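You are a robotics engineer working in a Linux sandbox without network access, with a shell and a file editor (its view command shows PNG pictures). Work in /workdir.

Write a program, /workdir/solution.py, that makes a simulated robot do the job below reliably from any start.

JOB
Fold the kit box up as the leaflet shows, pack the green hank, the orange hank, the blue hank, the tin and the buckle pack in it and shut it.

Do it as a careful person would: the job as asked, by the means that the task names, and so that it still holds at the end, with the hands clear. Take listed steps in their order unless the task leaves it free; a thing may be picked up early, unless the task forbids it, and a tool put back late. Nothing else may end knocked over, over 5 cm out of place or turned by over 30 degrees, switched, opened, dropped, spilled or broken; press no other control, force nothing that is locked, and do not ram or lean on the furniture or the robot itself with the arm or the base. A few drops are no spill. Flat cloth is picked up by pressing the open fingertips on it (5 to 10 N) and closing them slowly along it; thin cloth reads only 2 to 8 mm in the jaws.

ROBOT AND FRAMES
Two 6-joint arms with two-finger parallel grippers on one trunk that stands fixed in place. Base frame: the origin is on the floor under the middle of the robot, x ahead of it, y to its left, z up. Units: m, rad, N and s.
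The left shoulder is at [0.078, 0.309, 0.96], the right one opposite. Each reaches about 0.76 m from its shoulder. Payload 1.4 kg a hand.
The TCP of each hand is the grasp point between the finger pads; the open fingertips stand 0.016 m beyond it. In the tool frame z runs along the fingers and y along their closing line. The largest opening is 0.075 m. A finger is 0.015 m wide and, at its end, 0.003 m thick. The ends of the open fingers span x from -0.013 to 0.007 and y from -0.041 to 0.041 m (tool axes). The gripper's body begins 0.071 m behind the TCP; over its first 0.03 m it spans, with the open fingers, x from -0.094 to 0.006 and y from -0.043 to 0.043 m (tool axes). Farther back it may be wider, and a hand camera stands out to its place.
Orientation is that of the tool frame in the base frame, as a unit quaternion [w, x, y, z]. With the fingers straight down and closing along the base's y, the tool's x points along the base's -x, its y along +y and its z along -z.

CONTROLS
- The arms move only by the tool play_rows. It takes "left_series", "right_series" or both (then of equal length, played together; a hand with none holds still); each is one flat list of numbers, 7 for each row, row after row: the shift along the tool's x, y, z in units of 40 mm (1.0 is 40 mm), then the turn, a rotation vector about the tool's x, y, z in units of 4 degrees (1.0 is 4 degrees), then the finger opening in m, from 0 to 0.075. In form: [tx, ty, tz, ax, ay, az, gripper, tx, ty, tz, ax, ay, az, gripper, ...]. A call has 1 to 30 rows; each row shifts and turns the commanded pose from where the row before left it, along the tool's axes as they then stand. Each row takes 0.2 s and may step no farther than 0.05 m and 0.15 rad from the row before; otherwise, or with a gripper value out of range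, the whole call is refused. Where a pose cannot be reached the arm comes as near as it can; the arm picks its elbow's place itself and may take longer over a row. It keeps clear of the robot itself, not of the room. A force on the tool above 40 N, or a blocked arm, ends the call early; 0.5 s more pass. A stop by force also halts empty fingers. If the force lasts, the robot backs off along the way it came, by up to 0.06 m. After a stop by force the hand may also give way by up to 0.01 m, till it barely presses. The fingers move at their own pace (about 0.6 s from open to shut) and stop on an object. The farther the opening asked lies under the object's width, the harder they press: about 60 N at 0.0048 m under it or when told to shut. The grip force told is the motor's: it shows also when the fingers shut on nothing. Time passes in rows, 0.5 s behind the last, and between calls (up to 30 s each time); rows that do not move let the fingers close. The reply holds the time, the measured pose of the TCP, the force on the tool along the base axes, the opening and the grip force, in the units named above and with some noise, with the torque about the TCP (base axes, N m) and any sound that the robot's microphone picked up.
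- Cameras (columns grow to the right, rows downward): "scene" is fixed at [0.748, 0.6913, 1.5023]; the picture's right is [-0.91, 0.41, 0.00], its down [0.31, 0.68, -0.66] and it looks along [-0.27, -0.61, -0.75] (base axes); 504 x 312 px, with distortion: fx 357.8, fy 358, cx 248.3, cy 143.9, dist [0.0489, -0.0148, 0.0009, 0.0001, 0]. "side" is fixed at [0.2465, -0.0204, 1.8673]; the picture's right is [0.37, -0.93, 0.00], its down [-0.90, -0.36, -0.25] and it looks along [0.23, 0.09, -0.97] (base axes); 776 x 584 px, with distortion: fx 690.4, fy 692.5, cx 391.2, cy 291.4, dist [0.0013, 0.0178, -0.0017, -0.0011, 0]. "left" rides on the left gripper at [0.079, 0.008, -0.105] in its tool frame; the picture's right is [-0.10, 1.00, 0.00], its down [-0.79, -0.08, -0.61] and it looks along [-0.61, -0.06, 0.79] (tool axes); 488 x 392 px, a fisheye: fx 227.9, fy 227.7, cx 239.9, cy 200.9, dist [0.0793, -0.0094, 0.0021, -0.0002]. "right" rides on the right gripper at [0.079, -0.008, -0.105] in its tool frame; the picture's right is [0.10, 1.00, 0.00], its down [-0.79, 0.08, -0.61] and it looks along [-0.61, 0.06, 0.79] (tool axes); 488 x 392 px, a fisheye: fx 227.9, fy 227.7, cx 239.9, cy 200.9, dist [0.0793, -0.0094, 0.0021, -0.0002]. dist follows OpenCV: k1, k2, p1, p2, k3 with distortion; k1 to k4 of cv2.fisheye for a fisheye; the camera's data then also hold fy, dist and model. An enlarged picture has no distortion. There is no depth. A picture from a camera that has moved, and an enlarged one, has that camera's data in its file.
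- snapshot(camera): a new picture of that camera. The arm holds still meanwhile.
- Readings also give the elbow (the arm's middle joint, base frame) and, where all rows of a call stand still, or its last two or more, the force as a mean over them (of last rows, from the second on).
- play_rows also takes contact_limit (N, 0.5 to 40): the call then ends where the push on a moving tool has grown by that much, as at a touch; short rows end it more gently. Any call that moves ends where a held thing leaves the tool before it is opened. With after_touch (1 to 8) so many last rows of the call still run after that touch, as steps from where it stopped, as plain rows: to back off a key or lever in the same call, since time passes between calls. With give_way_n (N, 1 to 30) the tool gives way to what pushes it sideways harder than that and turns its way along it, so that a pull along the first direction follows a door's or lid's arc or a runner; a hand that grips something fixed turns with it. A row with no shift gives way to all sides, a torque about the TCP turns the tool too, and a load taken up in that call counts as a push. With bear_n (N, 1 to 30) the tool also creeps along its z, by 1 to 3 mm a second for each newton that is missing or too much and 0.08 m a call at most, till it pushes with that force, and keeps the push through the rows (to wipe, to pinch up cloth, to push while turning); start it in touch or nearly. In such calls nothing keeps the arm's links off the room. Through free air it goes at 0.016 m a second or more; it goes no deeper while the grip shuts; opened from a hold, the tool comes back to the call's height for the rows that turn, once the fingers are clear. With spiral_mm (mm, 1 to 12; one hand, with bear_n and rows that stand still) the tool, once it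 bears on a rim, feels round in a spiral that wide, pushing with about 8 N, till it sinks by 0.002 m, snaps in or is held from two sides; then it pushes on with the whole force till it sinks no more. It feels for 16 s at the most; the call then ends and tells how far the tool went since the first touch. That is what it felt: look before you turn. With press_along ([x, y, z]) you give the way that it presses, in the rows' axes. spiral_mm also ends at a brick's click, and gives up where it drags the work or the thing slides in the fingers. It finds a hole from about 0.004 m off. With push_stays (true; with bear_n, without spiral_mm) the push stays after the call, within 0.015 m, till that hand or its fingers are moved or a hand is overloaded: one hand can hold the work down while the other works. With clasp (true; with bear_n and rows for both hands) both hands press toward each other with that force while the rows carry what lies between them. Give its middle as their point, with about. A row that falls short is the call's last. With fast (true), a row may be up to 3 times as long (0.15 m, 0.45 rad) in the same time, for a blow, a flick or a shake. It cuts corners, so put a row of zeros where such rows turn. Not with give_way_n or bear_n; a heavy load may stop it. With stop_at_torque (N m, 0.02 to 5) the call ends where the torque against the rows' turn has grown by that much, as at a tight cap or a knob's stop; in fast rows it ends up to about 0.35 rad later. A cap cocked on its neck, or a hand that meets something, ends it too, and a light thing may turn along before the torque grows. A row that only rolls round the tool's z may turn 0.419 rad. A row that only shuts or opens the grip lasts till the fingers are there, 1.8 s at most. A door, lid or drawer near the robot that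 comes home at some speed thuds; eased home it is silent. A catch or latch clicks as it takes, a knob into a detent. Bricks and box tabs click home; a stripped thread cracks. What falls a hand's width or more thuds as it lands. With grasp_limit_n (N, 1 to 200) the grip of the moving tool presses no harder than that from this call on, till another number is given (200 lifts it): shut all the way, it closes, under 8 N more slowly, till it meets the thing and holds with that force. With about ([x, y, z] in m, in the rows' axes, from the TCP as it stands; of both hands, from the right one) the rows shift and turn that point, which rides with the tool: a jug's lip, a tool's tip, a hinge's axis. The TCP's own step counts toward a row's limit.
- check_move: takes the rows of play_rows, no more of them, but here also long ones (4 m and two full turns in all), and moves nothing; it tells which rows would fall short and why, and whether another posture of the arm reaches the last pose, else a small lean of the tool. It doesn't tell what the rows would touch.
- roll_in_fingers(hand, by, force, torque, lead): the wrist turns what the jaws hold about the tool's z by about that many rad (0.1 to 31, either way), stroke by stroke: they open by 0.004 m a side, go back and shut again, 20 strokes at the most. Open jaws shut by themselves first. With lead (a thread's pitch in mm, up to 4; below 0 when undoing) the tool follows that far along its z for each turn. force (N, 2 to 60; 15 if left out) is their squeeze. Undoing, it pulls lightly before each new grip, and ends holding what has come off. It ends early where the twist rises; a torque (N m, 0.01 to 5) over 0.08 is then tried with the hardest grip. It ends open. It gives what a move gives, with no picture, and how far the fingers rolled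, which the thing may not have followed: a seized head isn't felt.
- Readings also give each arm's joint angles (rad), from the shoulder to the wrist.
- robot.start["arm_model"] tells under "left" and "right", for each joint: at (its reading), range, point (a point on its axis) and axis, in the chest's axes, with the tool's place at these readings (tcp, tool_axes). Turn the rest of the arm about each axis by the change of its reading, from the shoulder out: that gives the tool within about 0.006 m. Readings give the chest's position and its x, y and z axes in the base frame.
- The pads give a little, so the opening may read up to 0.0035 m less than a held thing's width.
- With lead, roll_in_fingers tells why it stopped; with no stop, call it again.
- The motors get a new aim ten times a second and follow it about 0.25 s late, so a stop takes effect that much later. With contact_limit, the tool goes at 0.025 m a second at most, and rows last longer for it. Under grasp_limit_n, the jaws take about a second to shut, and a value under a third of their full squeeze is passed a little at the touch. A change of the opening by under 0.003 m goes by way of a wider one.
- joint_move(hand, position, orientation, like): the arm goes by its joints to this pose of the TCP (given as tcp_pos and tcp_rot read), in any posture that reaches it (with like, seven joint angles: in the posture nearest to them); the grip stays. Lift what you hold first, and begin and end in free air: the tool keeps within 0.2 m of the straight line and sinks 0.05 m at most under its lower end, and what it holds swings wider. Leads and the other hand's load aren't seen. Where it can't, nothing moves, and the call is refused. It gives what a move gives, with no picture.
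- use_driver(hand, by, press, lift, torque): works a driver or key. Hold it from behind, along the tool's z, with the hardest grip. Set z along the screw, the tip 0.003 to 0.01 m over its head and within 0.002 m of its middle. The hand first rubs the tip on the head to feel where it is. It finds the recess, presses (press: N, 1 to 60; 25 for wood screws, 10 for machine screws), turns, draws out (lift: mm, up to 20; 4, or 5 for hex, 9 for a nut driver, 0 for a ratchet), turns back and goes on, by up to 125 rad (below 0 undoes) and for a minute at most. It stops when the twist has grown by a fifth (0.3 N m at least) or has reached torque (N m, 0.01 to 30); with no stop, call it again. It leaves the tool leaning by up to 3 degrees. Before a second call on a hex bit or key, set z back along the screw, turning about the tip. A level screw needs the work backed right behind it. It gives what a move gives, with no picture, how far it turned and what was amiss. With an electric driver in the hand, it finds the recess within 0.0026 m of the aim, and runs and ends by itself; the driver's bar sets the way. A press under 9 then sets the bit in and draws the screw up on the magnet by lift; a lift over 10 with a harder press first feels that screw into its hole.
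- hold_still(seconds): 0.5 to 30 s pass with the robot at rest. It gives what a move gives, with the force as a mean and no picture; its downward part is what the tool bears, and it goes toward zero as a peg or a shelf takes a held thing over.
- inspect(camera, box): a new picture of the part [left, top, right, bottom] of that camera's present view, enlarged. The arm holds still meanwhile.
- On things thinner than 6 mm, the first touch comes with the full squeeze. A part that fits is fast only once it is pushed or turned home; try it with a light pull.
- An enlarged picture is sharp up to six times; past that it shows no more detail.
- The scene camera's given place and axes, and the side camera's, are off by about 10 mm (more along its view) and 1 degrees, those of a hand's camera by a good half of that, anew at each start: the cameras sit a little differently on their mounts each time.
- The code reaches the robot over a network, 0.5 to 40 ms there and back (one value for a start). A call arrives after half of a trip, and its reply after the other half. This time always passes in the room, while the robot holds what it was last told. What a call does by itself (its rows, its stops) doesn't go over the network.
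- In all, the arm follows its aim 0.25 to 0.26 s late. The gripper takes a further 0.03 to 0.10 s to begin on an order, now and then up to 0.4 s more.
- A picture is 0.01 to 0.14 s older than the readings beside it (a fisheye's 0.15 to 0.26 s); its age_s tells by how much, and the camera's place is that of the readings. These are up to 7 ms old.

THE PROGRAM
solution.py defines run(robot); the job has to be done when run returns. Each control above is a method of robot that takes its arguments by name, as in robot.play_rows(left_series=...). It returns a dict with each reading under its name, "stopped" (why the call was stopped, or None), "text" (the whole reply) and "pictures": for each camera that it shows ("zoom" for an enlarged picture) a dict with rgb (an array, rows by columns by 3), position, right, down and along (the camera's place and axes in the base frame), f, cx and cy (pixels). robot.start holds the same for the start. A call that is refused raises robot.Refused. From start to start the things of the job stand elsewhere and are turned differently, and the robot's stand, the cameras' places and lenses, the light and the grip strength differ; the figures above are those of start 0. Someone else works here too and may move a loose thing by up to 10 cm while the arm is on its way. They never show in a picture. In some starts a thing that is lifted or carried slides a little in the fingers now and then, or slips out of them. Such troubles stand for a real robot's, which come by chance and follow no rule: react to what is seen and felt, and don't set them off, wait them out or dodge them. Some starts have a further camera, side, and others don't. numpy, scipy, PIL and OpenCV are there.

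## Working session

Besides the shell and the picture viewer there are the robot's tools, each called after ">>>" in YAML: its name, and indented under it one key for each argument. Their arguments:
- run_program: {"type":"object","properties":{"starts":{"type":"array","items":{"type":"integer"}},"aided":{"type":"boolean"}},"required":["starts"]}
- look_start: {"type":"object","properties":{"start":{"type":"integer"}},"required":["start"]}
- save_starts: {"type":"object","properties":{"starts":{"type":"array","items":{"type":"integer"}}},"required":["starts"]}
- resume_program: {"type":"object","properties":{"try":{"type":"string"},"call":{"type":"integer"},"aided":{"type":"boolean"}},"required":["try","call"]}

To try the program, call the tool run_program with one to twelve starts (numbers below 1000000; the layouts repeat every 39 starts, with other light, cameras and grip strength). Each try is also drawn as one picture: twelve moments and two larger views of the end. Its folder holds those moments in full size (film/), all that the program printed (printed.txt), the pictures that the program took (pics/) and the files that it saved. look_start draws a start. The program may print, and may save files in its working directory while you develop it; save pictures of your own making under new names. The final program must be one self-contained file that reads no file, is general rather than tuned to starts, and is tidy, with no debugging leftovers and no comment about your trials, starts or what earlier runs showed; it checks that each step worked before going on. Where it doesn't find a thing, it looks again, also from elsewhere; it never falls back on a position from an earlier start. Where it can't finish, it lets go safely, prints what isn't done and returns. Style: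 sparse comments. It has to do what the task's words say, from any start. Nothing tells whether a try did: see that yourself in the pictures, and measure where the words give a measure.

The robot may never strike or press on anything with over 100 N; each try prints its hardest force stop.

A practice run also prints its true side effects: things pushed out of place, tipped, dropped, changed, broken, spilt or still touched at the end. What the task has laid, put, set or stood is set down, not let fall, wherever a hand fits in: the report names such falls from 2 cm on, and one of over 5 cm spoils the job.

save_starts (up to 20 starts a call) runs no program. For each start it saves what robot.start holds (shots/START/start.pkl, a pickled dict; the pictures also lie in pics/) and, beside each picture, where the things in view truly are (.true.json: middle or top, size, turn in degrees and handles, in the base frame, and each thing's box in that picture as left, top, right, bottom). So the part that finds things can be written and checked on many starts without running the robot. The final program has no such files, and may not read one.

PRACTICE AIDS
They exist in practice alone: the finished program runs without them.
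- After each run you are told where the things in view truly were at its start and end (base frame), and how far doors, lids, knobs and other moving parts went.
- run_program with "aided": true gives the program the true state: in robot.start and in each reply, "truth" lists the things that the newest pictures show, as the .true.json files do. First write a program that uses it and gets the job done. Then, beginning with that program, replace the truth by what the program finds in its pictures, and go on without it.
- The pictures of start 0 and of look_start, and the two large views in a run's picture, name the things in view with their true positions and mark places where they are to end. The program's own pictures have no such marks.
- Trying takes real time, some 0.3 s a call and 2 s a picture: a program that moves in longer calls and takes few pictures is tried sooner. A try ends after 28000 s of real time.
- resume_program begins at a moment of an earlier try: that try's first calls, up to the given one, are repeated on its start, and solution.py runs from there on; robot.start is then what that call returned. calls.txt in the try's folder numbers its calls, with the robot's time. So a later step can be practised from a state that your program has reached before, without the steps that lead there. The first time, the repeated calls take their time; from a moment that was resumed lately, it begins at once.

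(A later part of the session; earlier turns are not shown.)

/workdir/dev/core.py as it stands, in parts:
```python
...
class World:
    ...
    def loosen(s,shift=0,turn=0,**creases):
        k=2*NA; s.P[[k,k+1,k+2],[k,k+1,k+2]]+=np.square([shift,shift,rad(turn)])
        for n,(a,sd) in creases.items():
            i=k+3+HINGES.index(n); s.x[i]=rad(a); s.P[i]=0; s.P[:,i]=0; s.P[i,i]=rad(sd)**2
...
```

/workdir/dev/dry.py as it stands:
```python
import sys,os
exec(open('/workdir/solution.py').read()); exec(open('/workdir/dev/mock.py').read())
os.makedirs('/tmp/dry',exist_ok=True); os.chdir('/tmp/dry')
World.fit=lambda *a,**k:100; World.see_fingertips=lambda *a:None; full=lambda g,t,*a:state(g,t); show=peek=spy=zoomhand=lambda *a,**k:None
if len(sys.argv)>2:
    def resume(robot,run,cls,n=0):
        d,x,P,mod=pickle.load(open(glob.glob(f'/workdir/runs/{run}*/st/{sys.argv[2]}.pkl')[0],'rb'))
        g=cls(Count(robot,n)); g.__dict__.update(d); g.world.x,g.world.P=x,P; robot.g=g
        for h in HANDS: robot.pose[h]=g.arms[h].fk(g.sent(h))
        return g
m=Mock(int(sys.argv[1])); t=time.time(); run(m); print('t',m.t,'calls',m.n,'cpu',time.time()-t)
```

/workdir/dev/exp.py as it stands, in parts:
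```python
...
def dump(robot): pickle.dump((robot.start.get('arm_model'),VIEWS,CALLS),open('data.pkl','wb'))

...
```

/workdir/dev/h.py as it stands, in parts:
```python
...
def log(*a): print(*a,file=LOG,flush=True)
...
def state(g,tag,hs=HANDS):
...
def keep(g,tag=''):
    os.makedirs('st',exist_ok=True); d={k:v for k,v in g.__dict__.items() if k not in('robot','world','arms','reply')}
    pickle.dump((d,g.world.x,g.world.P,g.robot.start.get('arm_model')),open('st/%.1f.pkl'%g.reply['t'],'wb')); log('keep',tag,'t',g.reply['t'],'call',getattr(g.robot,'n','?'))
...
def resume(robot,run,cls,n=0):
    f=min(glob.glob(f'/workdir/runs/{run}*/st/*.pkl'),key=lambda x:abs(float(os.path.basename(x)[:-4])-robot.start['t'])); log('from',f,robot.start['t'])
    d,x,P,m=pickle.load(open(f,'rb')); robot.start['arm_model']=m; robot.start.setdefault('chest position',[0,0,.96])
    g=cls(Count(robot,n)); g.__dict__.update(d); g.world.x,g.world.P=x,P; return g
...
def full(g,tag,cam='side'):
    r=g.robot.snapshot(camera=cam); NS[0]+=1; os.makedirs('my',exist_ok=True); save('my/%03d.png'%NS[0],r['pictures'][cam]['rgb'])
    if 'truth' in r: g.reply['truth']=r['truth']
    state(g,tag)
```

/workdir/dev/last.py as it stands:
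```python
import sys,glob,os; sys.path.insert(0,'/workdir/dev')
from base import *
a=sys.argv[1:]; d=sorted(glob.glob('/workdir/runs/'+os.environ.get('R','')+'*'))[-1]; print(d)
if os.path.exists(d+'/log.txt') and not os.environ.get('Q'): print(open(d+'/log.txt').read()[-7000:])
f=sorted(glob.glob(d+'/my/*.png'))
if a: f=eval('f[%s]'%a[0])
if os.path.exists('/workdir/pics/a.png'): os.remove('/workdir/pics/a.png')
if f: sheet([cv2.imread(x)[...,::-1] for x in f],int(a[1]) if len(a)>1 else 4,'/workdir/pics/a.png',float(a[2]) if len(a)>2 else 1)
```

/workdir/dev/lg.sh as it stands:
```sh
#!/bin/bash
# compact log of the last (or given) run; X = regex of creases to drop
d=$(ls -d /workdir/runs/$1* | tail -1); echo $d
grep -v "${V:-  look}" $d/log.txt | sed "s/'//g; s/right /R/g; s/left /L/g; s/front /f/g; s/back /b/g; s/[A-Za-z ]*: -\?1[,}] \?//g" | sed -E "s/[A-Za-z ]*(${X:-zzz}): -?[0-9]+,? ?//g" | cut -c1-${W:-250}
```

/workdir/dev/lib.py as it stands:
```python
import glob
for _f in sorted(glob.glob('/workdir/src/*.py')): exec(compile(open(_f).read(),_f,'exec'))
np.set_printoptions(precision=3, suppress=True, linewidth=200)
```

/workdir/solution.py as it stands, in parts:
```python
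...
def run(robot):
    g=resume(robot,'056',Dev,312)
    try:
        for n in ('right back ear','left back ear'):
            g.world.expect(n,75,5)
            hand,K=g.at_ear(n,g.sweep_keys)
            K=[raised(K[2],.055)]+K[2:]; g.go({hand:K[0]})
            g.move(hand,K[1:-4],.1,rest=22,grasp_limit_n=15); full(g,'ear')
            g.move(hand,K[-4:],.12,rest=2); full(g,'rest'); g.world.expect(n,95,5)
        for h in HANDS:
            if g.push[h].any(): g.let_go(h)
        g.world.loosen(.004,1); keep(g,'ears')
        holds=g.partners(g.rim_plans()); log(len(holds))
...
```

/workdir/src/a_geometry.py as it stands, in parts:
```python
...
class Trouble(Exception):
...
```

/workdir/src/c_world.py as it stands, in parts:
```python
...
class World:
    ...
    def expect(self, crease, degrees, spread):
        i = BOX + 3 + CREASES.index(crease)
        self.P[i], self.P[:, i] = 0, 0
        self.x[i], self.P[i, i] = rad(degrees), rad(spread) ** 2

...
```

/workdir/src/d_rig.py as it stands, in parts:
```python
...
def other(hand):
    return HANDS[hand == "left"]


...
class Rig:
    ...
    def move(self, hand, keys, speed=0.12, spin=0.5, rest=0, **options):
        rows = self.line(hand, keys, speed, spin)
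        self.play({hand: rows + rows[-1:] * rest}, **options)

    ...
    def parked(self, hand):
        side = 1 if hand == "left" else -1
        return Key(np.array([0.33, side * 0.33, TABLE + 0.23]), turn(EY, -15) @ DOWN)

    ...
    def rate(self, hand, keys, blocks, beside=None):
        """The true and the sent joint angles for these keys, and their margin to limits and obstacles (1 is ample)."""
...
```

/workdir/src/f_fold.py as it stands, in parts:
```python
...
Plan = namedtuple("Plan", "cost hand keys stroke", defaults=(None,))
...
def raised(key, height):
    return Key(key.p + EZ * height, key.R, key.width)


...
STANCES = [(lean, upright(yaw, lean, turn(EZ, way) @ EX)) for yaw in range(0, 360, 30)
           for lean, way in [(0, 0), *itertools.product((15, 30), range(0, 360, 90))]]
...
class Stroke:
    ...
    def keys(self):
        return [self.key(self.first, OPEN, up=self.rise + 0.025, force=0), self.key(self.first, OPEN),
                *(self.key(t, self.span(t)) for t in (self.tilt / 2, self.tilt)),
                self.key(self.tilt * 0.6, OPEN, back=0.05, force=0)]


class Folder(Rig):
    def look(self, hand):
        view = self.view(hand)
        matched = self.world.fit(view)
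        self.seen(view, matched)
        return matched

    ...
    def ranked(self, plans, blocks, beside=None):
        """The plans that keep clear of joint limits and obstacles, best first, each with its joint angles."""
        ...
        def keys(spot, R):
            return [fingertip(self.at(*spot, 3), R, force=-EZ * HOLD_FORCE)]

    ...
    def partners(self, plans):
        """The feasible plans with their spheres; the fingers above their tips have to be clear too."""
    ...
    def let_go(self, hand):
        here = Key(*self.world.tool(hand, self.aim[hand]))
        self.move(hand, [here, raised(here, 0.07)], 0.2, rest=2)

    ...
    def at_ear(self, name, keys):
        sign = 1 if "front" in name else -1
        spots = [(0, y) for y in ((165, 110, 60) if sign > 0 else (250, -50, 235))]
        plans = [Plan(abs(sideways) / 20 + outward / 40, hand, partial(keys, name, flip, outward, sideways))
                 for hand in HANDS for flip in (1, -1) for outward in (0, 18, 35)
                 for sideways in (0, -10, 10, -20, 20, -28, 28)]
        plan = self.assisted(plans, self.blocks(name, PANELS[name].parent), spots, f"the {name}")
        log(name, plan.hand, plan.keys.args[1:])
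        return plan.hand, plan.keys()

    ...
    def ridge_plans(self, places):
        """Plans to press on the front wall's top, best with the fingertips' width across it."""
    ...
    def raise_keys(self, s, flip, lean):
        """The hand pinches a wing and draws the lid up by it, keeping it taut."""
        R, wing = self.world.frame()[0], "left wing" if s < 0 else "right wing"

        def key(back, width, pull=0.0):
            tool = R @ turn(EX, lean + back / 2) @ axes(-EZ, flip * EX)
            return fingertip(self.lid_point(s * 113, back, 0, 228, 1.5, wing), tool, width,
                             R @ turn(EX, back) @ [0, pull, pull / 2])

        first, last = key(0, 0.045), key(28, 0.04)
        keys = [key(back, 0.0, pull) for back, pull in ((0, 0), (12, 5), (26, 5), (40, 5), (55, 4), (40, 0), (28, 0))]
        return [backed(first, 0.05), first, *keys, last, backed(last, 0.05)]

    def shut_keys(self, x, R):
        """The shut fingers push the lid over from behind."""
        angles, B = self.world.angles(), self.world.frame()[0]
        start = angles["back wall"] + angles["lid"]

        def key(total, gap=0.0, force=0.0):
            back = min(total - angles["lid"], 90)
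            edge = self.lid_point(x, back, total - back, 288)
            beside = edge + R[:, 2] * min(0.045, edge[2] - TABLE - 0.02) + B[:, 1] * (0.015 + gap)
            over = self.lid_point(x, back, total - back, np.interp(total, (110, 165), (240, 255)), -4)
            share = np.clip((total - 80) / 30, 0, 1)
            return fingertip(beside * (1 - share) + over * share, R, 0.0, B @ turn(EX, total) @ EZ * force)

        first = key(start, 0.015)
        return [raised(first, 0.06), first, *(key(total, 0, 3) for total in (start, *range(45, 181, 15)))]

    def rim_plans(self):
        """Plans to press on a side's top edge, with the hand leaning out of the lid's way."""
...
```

```bash
cd /workdir; sed -i 's/else (250, -50, 235))/else (-110, -60))/' src/f_fold.py; python3 - <<'E'
s=open('solution.py').read()
s=s.replace("        for n in ('right back ear','left back ear'):\n","""        g.holds=lambda spots:[p._replace(keys=(lambda p=p:[p.keys()[1]._replace(push=p.keys()[1].push*.6)])) for p in g.ridge_plans((0,-40,40))]
        for n in ('right back ear','left back ear'):\n""")
open('solution.py','w').write(s)
E
python3 dev/dry.py 10 600.7 | grep -v look | cut -c1-200 | head -7
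```

```text
right back ear left (1, 0, -20)
13 ear L tip 99 36 22 | miss 0 0 0 | F 0 0 0 | w 0.0 g 0 R tip -40 -77 57 | miss 0 0 -0 | F 0 0 0 | w 0.0 g 0 
15 rest L tip 90 96 86 | miss -0 -0 -0 | F 0 0 0 | w 44.0 g 0 R tip -40 -77 57 | miss 0 0 -0 | F 0 0 0 | w 0.0 g 0 
left back ear left (-1, 0, 0)
34 ear L tip -99 36 22 | miss -0 -0 0 | F 0 0 0 | w 0.0 g 0 R tip 40 -77 57 | miss -0 0 0 | F 0 0 0 | w 0.0 g 0 
36 rest L tip -91 96 78 | miss -0 0 -0 | F 0 0 0 | w 44.0 g 0 R tip 40 -77 57 | miss -0 0 0 | F 0 0 0 | w 0.0 g 0 Traceback (most recent call last):
  File "/workdir/dev/dry.py", line 11, in <module>
    m=Mock(int(sys.argv[1])); t=time.time(); run(m); print('t',m.t,'calls',m.n,'cpu',time.time()-t)
                                             ~~~^^^
  File "<string>", line 14, in run
  File "<string>", line 30, in keep
AttributeError: Can't get local object 'run.<locals>.<lambda>'
```

```bash
cd /workdir; sed -i 's/g.holds=lambda spots:/Dev.holds=lambda g,spots:/' solution.py; python3 dev/dry.py 10 600.7 | grep -v look | cut -c1-200 | tail -2
```

```text
keep  t 61.9 call 344
t 61.9 calls 25 cpu 4.951425790786743
```

>>> resume_program:
  try: "056_start10"
  call: 312
  aided: true

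```text
start 10: the program ran to its end; ended at 660 s after 28 calls; force stops 0; side effects: kit left dust is still touched; kit left side is still touched; picture: runs/058_start10/film.png
truly, at the start (base frame, m): kit box middle [0.41, -0.068, 0.741], turned 4.0 degrees; green hank middle [0.61, -0.254, 0.75], turned 169.0 degrees; kit box inside top [0.41, -0.066, 0.743], turned 4.0 degrees; orange hank middle [0.394, -0.451, 0.75], turned 175.0 degrees; blue hank middle [0.473, 0.386, 0.75], turned 14.0 degrees; tin middle [0.353, -0.39, 0.749], turned 160.0 degrees; buckle pack middle [0.289, 0.377, 0.749], turned -29.0 degrees; cord end fuser plug middle [0.28, 0.553, 0.83], turned 180.0 degrees; kit box left front ear middle [0.29, -0.185, 0.741], turned to -0.0 degrees (shut 90.0, open 0.0); kit box inner wall middle [0.422, -0.235, 0.741], turned to -0.0 degrees (shut 90.0, open 0.0); kit box wall top middle [0.42, -0.206, 0.741], turned to -0.0 degrees (shut 90.0, open 0.0); top right parts cabinet drawer middle [0.495, 0.665, 0.904], slid to 0.0 (shut 0.0, open 0.125); kit box front wall middle [0.418, -0.176, 0.741], turned to -0.0 degrees (shut 90.0, open 0.0); middle right parts cabinet drawer middle [0.495, 0.665, 0.84], slid to 0.0 (shut 0.0, open 0.125); kit box left side middle [0.282, -0.078, 0.741], turned to 0.0 degrees (shut 90.0, open 0.0); cord end fuser cord middle [0.279, 0.641, 0.76]
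truly, at the end (base frame, m): kit box middle [0.421, -0.059, 0.742], turned 4.0 degrees; green hank middle [0.61, -0.254, 0.75], turned 169.0 degrees; kit box inside top [0.421, -0.058, 0.744], turned 4.0 degrees; orange hank middle [0.394, -0.451, 0.75], turned 175.0 degrees; blue hank middle [0.473, 0.386, 0.75], turned 14.0 degrees; tin middle [0.353, -0.39, 0.749], turned 160.0 degrees; buckle pack middle [0.289, 0.377, 0.749], turned -29.0 degrees; kit box left lid wing middle [0.312, 0.126, 0.821], turned to 90.0 degrees (shut 90.0, open 0.0); kit box left side middle [0.319, -0.066, 0.769], turned to 89.1 degrees (shut 90.0, open 0.0); kit box left back ear middle [0.344, 0.01, 0.77], turned to 98.1 degrees (shut 90.0, open 0.0); kit box left front ear middle [0.354, -0.142, 0.768], turned to 89.6 degrees (shut 90.0, open 0.0); kit box lid middle [0.409, 0.138, 0.801], turned to -1.8 degrees (shut 90.0, open 0.0); kit box lid flap middle [0.405, 0.194, 0.853], turned to 96.3 degrees (shut 90.0, open 0.0); kit box wall top middle [0.426, -0.138, 0.795], turned to 87.4 degrees (shut 90.0, open 0.0); kit box inner wall middle [0.426, -0.134, 0.769], turned to 91.9 degrees (shut 90.0, open 0.0); kit box front wall middle [0.426, -0.141, 0.768], turned to 89.5 degrees (shut 90.0, open 0.0)
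truly, parts that move: kit box left front ear turns from 90 (shut) to 0 (open) degrees: -0 at the start, -0 to 89.6 on the way, 89.6 at the end; kit box inner wall turns from 90 (shut) to 0 (open) degrees: -0 at the start, -0 to 91.9 on the way, 91.9 at the end; kit box wall top turns from 90 (shut) to 0 (open) degrees: -0 at the start, -0 to 87.4 on the way, 87.4 at the end; top right parts cabinet drawer slides from 0 (shut) to 125 (open) mm: 0 at the start, 0 to 0 on the way, 0 at the end; kit box front wall turns from 90 (shut) to 0 (open) degrees: -0 at the start, -0 to 89.5 on the way, 89.5 at the end; middle right parts cabinet drawer slides from 0 (shut) to 125 (open) mm: 0 at the start, 0 to 0 on the way, 0 at the end; kit box left side turns from 90 (shut) to 0 (open) degrees: 0 at the start, 0 to 89.1 on the way, 89.1 at the end; kit box left lid wing turns from 90 (shut) to 0 (open) degrees: 89.2 at the start, 89 to 90 on the way, 90 at the end
```

```bash
cd /workdir; X='side|fwall|top|inner wall|fear' W=280 dev/lg.sh | tail -32;  Q=1 python3 dev/last.py '-4:' 2 1
```

```text
/workdir/runs/058_start10
from /workdir/runs/056_start10/st/600.7.pkl 600.7
Rbear L(1, 0, -20)
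615 ear L tip 102 39 22 | miss -3 -2 0 | F -4 6 0 | w 19.6 g 12 R tip -47 -77 53 | miss 9 0 4 | F -1 0 16 | w 0.1 g 24 {Rbear: 172,} [(0.426, -0.064, -1.0, 0)]
617 rest L tip 88 96 81 | miss 2 0 4 | F 0 -1 -2 | w 43.4 g 0 R tip -48 -74 53 | miss 10 -3 4 | F 1 1 14 | w 0.1 g 24 {Rbear: 99,} [(0.419, -0.058, 3.0, 0)]
Lbear L(-1, 0, 0)
639 ear L tip -101 37 21 | miss 2 -1 1 | F -1 4 2 | w 8.8 g 22 R tip -6 -108 5 | miss 45 20 52 | F -0 0 0 | w 0.1 g 24 {Lbear: 172,Llid wing: 89} [(0.42, -0.069, 2.0, 1)]
641 rest L tip -91 98 78 | miss -0 -2 0 | F 0 1 -1 | w 43.9 g 0 R tip -6 -108 5 | miss 45 20 52 | F 1 0 0 | w 0.1 g 24 {Lbear: 98,Llid wing: 89,} [(0.415, -0.068, 1.0, 0)]
keep ears t 643.3 call 334
30
1.0293395179397098 L(-45, array([[-0.5  , -0.866,  0.   ],
       [-0.866,  0.5  ,  0.   ],
       [ 0.   ,  0.   , -1.   ]])) (-1, 0, array([[ 0.071, -0.817,  0.572],
       [-0.997, -0.058,  0.041],
       [-0.   , -0.574, -0.819]]))
(-1, 1, -15)
652 hold L tip -101 247 64 | miss 3 -2 2 | F 1 0 0 | w 44.9 g 0 R tip -96 1 46 | miss 2 -1 6 | F -1 1 14 | w 0.1 g 24 {Llid wing: 89, Lbear: 98,lid flap: 96,} [(0.422, -0.061, 3.0, 0)]
keep hold t 652.5 call 338
658 pinch L tip -100 230 16 | miss 3 -2 2 | F -2 1 2 | w 2.7 g 22 R tip -95 1 45 | miss 1 -1 6 | F 0 0 15 | w 0.1 g 24 {Llid wing: 90,Lbear: 98,lid flap: 96,} [(0.421, -0.06, 4.0, 0)]
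WHY [Lhand out of reach, approached as far as the arm can: row 5 (row 5: the arm would meet the other arm; short by 0.012 m and 0.035 rad)]
an arm fell short of its aim
/workdir/runs/058_start10
```

```bash
cd /workdir
cat >> src/f_fold.py <<'E'

    def lid_plans(self):
        """A hold on a side, and the other hand's ways to raise the lid and to push it over."""
        blocks, found = self.blocks("back wall", "lid", "flap", "left wing", "right wing"), []
        for hold, _ in self.partners(self.rim_plans())[:16]:
            hand, s = other(hold.hand), hold.keys.args[0]
            beside = self.rate(hold.hand, hold.keys(), [])[0]
            raises = [Plan(abs(lean) / 30, hand, partial(self.raise_keys, s, flip, lean))
                      for flip in (1, -1) for lean in (0, -15, 15, -28)]
            pushes = [Plan(lean / 25 + 0.3 * (x == 0), hand, partial(self.shut_keys, x, R, 135))
                      for lean, R in STANCES if lean < 20 for x in (45 * s, 0)]
            ways = [next(self.ranked(raises, blocks, beside), None)]
            ways += [next(self.ranked(pushes, blocks, beside), None)] if ways[0] else []
            if all(ways):
                found.append((hold, ways[0][0], ways[1][0]))
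                if len(found) == 3:
                    break
        if not found:
            raise Trouble("no way to reach the lid with both hands")
        return min(found, key=lambda plans: sum(plan.cost for plan in plans))
E
sed -i 's/def shut_keys(self, x, R):/def shut_keys(self, x, R, goal):/; s/(start, \*range(45, 181, 15))/(start, *range(45, goal + 1, 15))/; s/((0, 0), (12, 5), (26, 5), (40, 5), (55, 4), (40, 0), (28, 0))/((0, 0), (12, 4), (26, 4), (38, 4), (50, 3), (38, 0), (25, 0))/; s/key(0, 0.045), key(28, 0.04)/key(0, 0.045), key(25, 0.04)/' src/f_fold.py
cat > solution.py <<'E'
exec(open('/workdir/dev/h.py').read())
def run(robot):
    g=resume(robot,'058',Dev,334)
    try:
        g.world.loosen(.01,3)
        hold,p,push=g.lid_plans(); log(hold.cost,p.cost,push.cost,hold.keys.args[:2],p.keys.args)
        k=hold.keys()[0]; o=hold.hand; h=push.hand
        g.go({o:raised(k,.06),h:p.keys()[0]}); g.look(o); g.look(h); k=hold.keys()[0]
        g.move(o,[raised(k,.01),raised(k,0),k],rest=2); g.world.loosen(.003,1); g.look(h); state(g,'hold')
        K=p.keys()
        g.move(h,K[1:3],.1,rest=4,grasp_limit_n=20); state(g,'pinch')
        g.move(h,K[3:7],.1,rest=3); full(g,'up','scene')
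        g.move(h,K[7:-1]+K[-2:],.12,rest=2); full(g,'free','scene'); g.world.expect('back wall',24,10); g.world.expect('lid',0,3); g.look(h); keep(g,'free')
        K=g.shut_keys(*push.keys.args[:2],180); g.go({h:K[0]}); g.move(h,K[1:3],.12); state(g,'behind')
        for i in (3,5,7): g.move(h,K[i:i+2],.12); full(g,'push','scene')
        g.move(h,K[9:10],.12); full(g,'135','scene'); keep(g); pickle.dump(K,open('K.pkl','wb'))
        g.let_go(o); g.go({o:g.parked(o)}); full(g,'alone','scene')
        for k in K[10:]: g.move(h,[k],.1,rest=1); full(g,'push','scene'); keep(g)
    except Trouble as e: log(e)
E
python3 dev/dry.py 10 643.3 | grep -v look | cut -c1-200 | tail -24
```

```text
1.0 0.9333333333333333 0.8999999999999999 (-1, 0) (-1, 1, -28)
4 hold L tip -97 251 62 | miss -0 -0 0 | F 0 0 0 | w 45.0 g 0 R tip -94 -0 52 | miss 0 -0 0 | F 0 0 0 | w 0.0 g 0 
6 pinch L tip -97 228 17 | miss -0 0 0 | F 0 0 0 | w 0.0 g 0 R tip -94 -0 52 | miss 0 -0 0 | F 0 0 0 | w 0.0 g 0 
9 up L tip -97 163 124 | miss -0 -0 0 | F 0 0 0 | w 0.0 g 0 R tip -94 -0 52 | miss 0 -0 0 | F 0 0 0 | w 0.0 g 0 
12 free L tip -97 221 126 | miss 0 0 0 | F 0 0 0 | w 40.0 g 0 R tip -94 -0 52 | miss 0 -0 0 | F 0 0 0 | w 0.0 g 0 
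keep free t 11.5 call 343
15 behind L tip -1 274 41 | miss -0 -0 0 | F 0 0 0 | w 0.0 g 0 R tip -94 -0 52 | miss 0 -0 0 | F 0 0 0 | w 0.0 g 0 
16 push L tip -1 189 136 | miss -0 0 -0 | F 0 0 0 | w 0.0 g 0 R tip -94 -0 52 | miss 0 -0 0 | F 0 0 0 | w 0.0 g 0 
18 push L tip -1 87 163 | miss 0 0 -0 | F 0 0 0 | w 0.0 g 0 R tip -94 -0 52 | miss 0 -0 0 | F 0 0 0 | w 0.0 g 0 
19 push L tip -0 32 151 | miss -0 0 0 | F 0 0 0 | w 0.0 g 0 R tip -94 -0 52 | miss 0 -0 0 | F 0 0 0 | w 0.0 g 0 
20 135 L tip -0 6 138 | miss 0 -0 0 | F 0 0 0 | w 0.0 g 0 R tip -94 -0 52 | miss 0 -0 0 | F 0 0 0 | w 0.0 g 0 
keep  t 20.1 call 349
25 alone L tip -0 6 138 | miss 0 -0 0 | F 0 0 0 | w 0.0 g 0 R tip -93 -275 215 | miss 0 -0 -0 | F 0 0 0 | w 0.0 g 0 
26 push L tip -0 -17 117 | miss 0 -0 -0 | F 0 0 0 | w 0.0 g 0 R tip -93 -275 215 | miss 0 -0 -0 | F 0 0 0 | w 0.0 g 0 
keep  t 26.200000000000003 call 352
27 push L tip -0 -33 91 | miss -0 -0 -0 | F 0 0 0 | w 0.0 g 0 R tip -93 -275 215 | miss 0 -0 -0 | F 0 0 0 | w 0.0 g 0 
keep  t 27.300000000000004 call 353
28 push L tip -0 -39 60 | miss 0 0 0 | F 0 0 0 | w 0.0 g 0 R tip -93 -275 215 | miss 0 -0 -0 | F 0 0 0 | w 0.0 g 0 
keep  t 28.400000000000006 call 354
t 28.400000000000006 calls 16 cpu 1.7219300270080566
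```

>>> resume_program:
  try: "058_start10"
  call: 334
  aided: true

```text
start 10: the program ran to its end; ended at 649 s after 4 calls; force stops 0; side effects: kit left side is still touched; picture: runs/059_start10/film.png
truly, at the start (base frame, m): kit box middle [0.41, -0.068, 0.741], turned 4.0 degrees; green hank middle [0.61, -0.254, 0.75], turned 169.0 degrees; kit box inside top [0.41, -0.066, 0.743], turned 4.0 degrees; orange hank middle [0.394, -0.451, 0.75], turned 175.0 degrees; blue hank middle [0.473, 0.386, 0.75], turned 14.0 degrees; tin middle [0.353, -0.39, 0.749], turned 160.0 degrees; buckle pack middle [0.289, 0.377, 0.749], turned -29.0 degrees; cord end fuser plug middle [0.28, 0.553, 0.83], turned 180.0 degrees; kit box left front ear middle [0.29, -0.185, 0.741], turned to -0.0 degrees (shut 90.0, open 0.0); kit box inner wall middle [0.422, -0.235, 0.741], turned to -0.0 degrees (shut 90.0, open 0.0); kit box wall top middle [0.42, -0.206, 0.741], turned to -0.0 degrees (shut 90.0, open 0.0); top right parts cabinet drawer middle [0.495, 0.665, 0.904], slid to 0.0 (shut 0.0, open 0.125); kit box front wall middle [0.418, -0.176, 0.741], turned to -0.0 degrees (shut 90.0, open 0.0); middle right parts cabinet drawer middle [0.495, 0.665, 0.84], slid to 0.0 (shut 0.0, open 0.125); kit box left side middle [0.282, -0.078, 0.741], turned to 0.0 degrees (shut 90.0, open 0.0); cord end fuser cord middle [0.279, 0.641, 0.76]
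truly, at the end (base frame, m): kit box middle [0.422, -0.061, 0.741], turned 3.0 degrees; green hank middle [0.61, -0.254, 0.75], turned 169.0 degrees; kit box inside top [0.422, -0.059, 0.743], turned 3.0 degrees; orange hank middle [0.394, -0.451, 0.75], turned 175.0 degrees; blue hank middle [0.473, 0.386, 0.75], turned 14.0 degrees; tin middle [0.353, -0.39, 0.749], turned 160.0 degrees; buckle pack middle [0.289, 0.377, 0.749], turned -29.0 degrees; kit box left side middle [0.321, -0.066, 0.768], turned to 91.5 degrees (shut 90.0, open 0.0); kit box left lid wing middle [0.312, 0.148, 0.762], turned to 89.0 degrees (shut 90.0, open 0.0); kit box left back ear middle [0.346, 0.009, 0.767], turned to 98.1 degrees (shut 90.0, open 0.0); kit box lid flap middle [0.406, 0.224, 0.764], turned to 96.3 degrees (shut 90.0, open 0.0); kit box wall top middle [0.426, -0.139, 0.795], turned to 87.4 degrees (shut 90.0, open 0.0); kit box inner wall middle [0.426, -0.135, 0.769], turned to 91.8 degrees (shut 90.0, open 0.0); kit box lid middle [0.41, 0.15, 0.742], turned to -0.1 degrees (shut 90.0, open 0.0); kit box front wall middle [0.426, -0.142, 0.768], turned to 89.5 degrees (shut 90.0, open 0.0); kit box back wall middle [0.416, 0.048, 0.742], turned to 0.1 degrees (shut 90.0, open 0.0)
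truly, parts that move: kit box left front ear turns from 90 (shut) to 0 (open) degrees: -0 at the start, -0 to -0 on the way, -0 at the end; kit box inner wall turns from 90 (shut) to 0 (open) degrees: -0 at the start, -0 to 91.9 on the way, 91.8 at the end; kit box wall top turns from 90 (shut) to 0 (open) degrees: -0 at the start, -0 to 87.4 on the way, 87.4 at the end; top right parts cabinet drawer slides from 0 (shut) to 125 (open) mm: 0 at the start, 0 to 0 on the way, 0 at the end; kit box front wall turns from 90 (shut) to 0 (open) degrees: -0 at the start, -0 to 89.5 on the way, 89.5 at the end; middle right parts cabinet drawer slides from 0 (shut) to 125 (open) mm: 0 at the start, 0 to 0 on the way, 0 at the end; kit box left side turns from 90 (shut) to 0 (open) degrees: 0 at the start, 0 to 91.5 on the way, 91.5 at the end; kit box left lid wing turns from 90 (shut) to 0 (open) degrees: 89.2 at the start, 89 to 89.2 on the way, 89 at the end
```

```bash
cd /workdir; X='fwall|top|inner wall|fear' W=300 dev/lg.sh | tail -32;  Q=1 python3 dev/last.py '-6:' 3 .9
```

```text
/workdir/runs/059_start10
from /workdir/runs/058_start10/st/643.3.pkl 643.3
1.0 0.9333333333333333 0.8999999999999999 (-1, 0) (-1, 1, -28)
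WHY ["Rhand out of reach, approached as far as the arm can: row 7 (row 7: the arm would meet the robots body; short by 0.014 m and 0.052 rad)"]
an arm fell short of its aim
/workdir/runs/059_start10
```

View /workdir/pics/a.png

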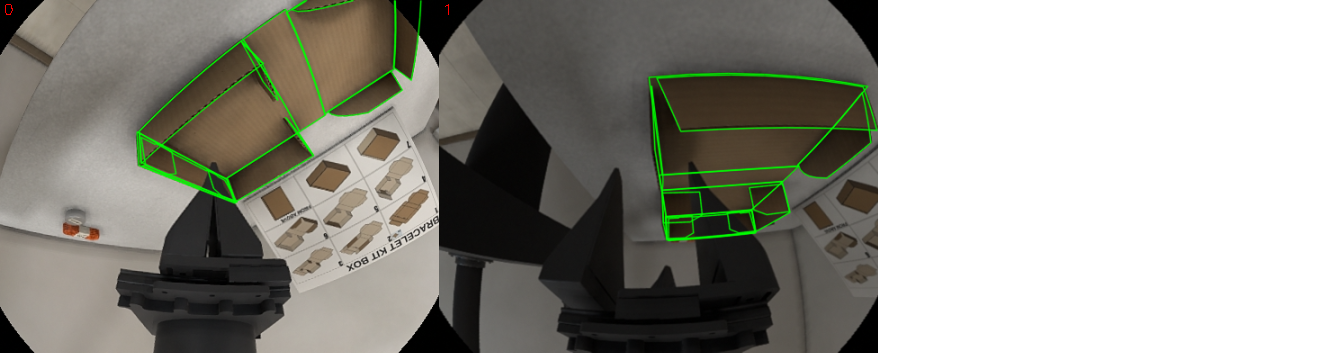

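```bash
cd /workdir && wc -l src/*.py dev/*.py solution.py
```

```text
   183 src/a_geometry.py
   106 src/b_box.py
   293 src/c_world.py
   272 src/d_rig.py
   507 src/f_fold.py
    66 dev/base.py
   212 dev/core.py
    11 dev/dry.py
    71 dev/exp.py
    74 dev/h.py
     8 dev/last.py
     3 dev/lib.py
    31 dev/mock.py
    75 dev/model.py
     7 dev/t1.py
    14 dev/t2.py
    22 dev/t3.py
    14 dev/t4.py
    20 dev/t5.py
     6 dev/t6.py
    11 dev/t7.py
    19 solution.py
  2025 total
```

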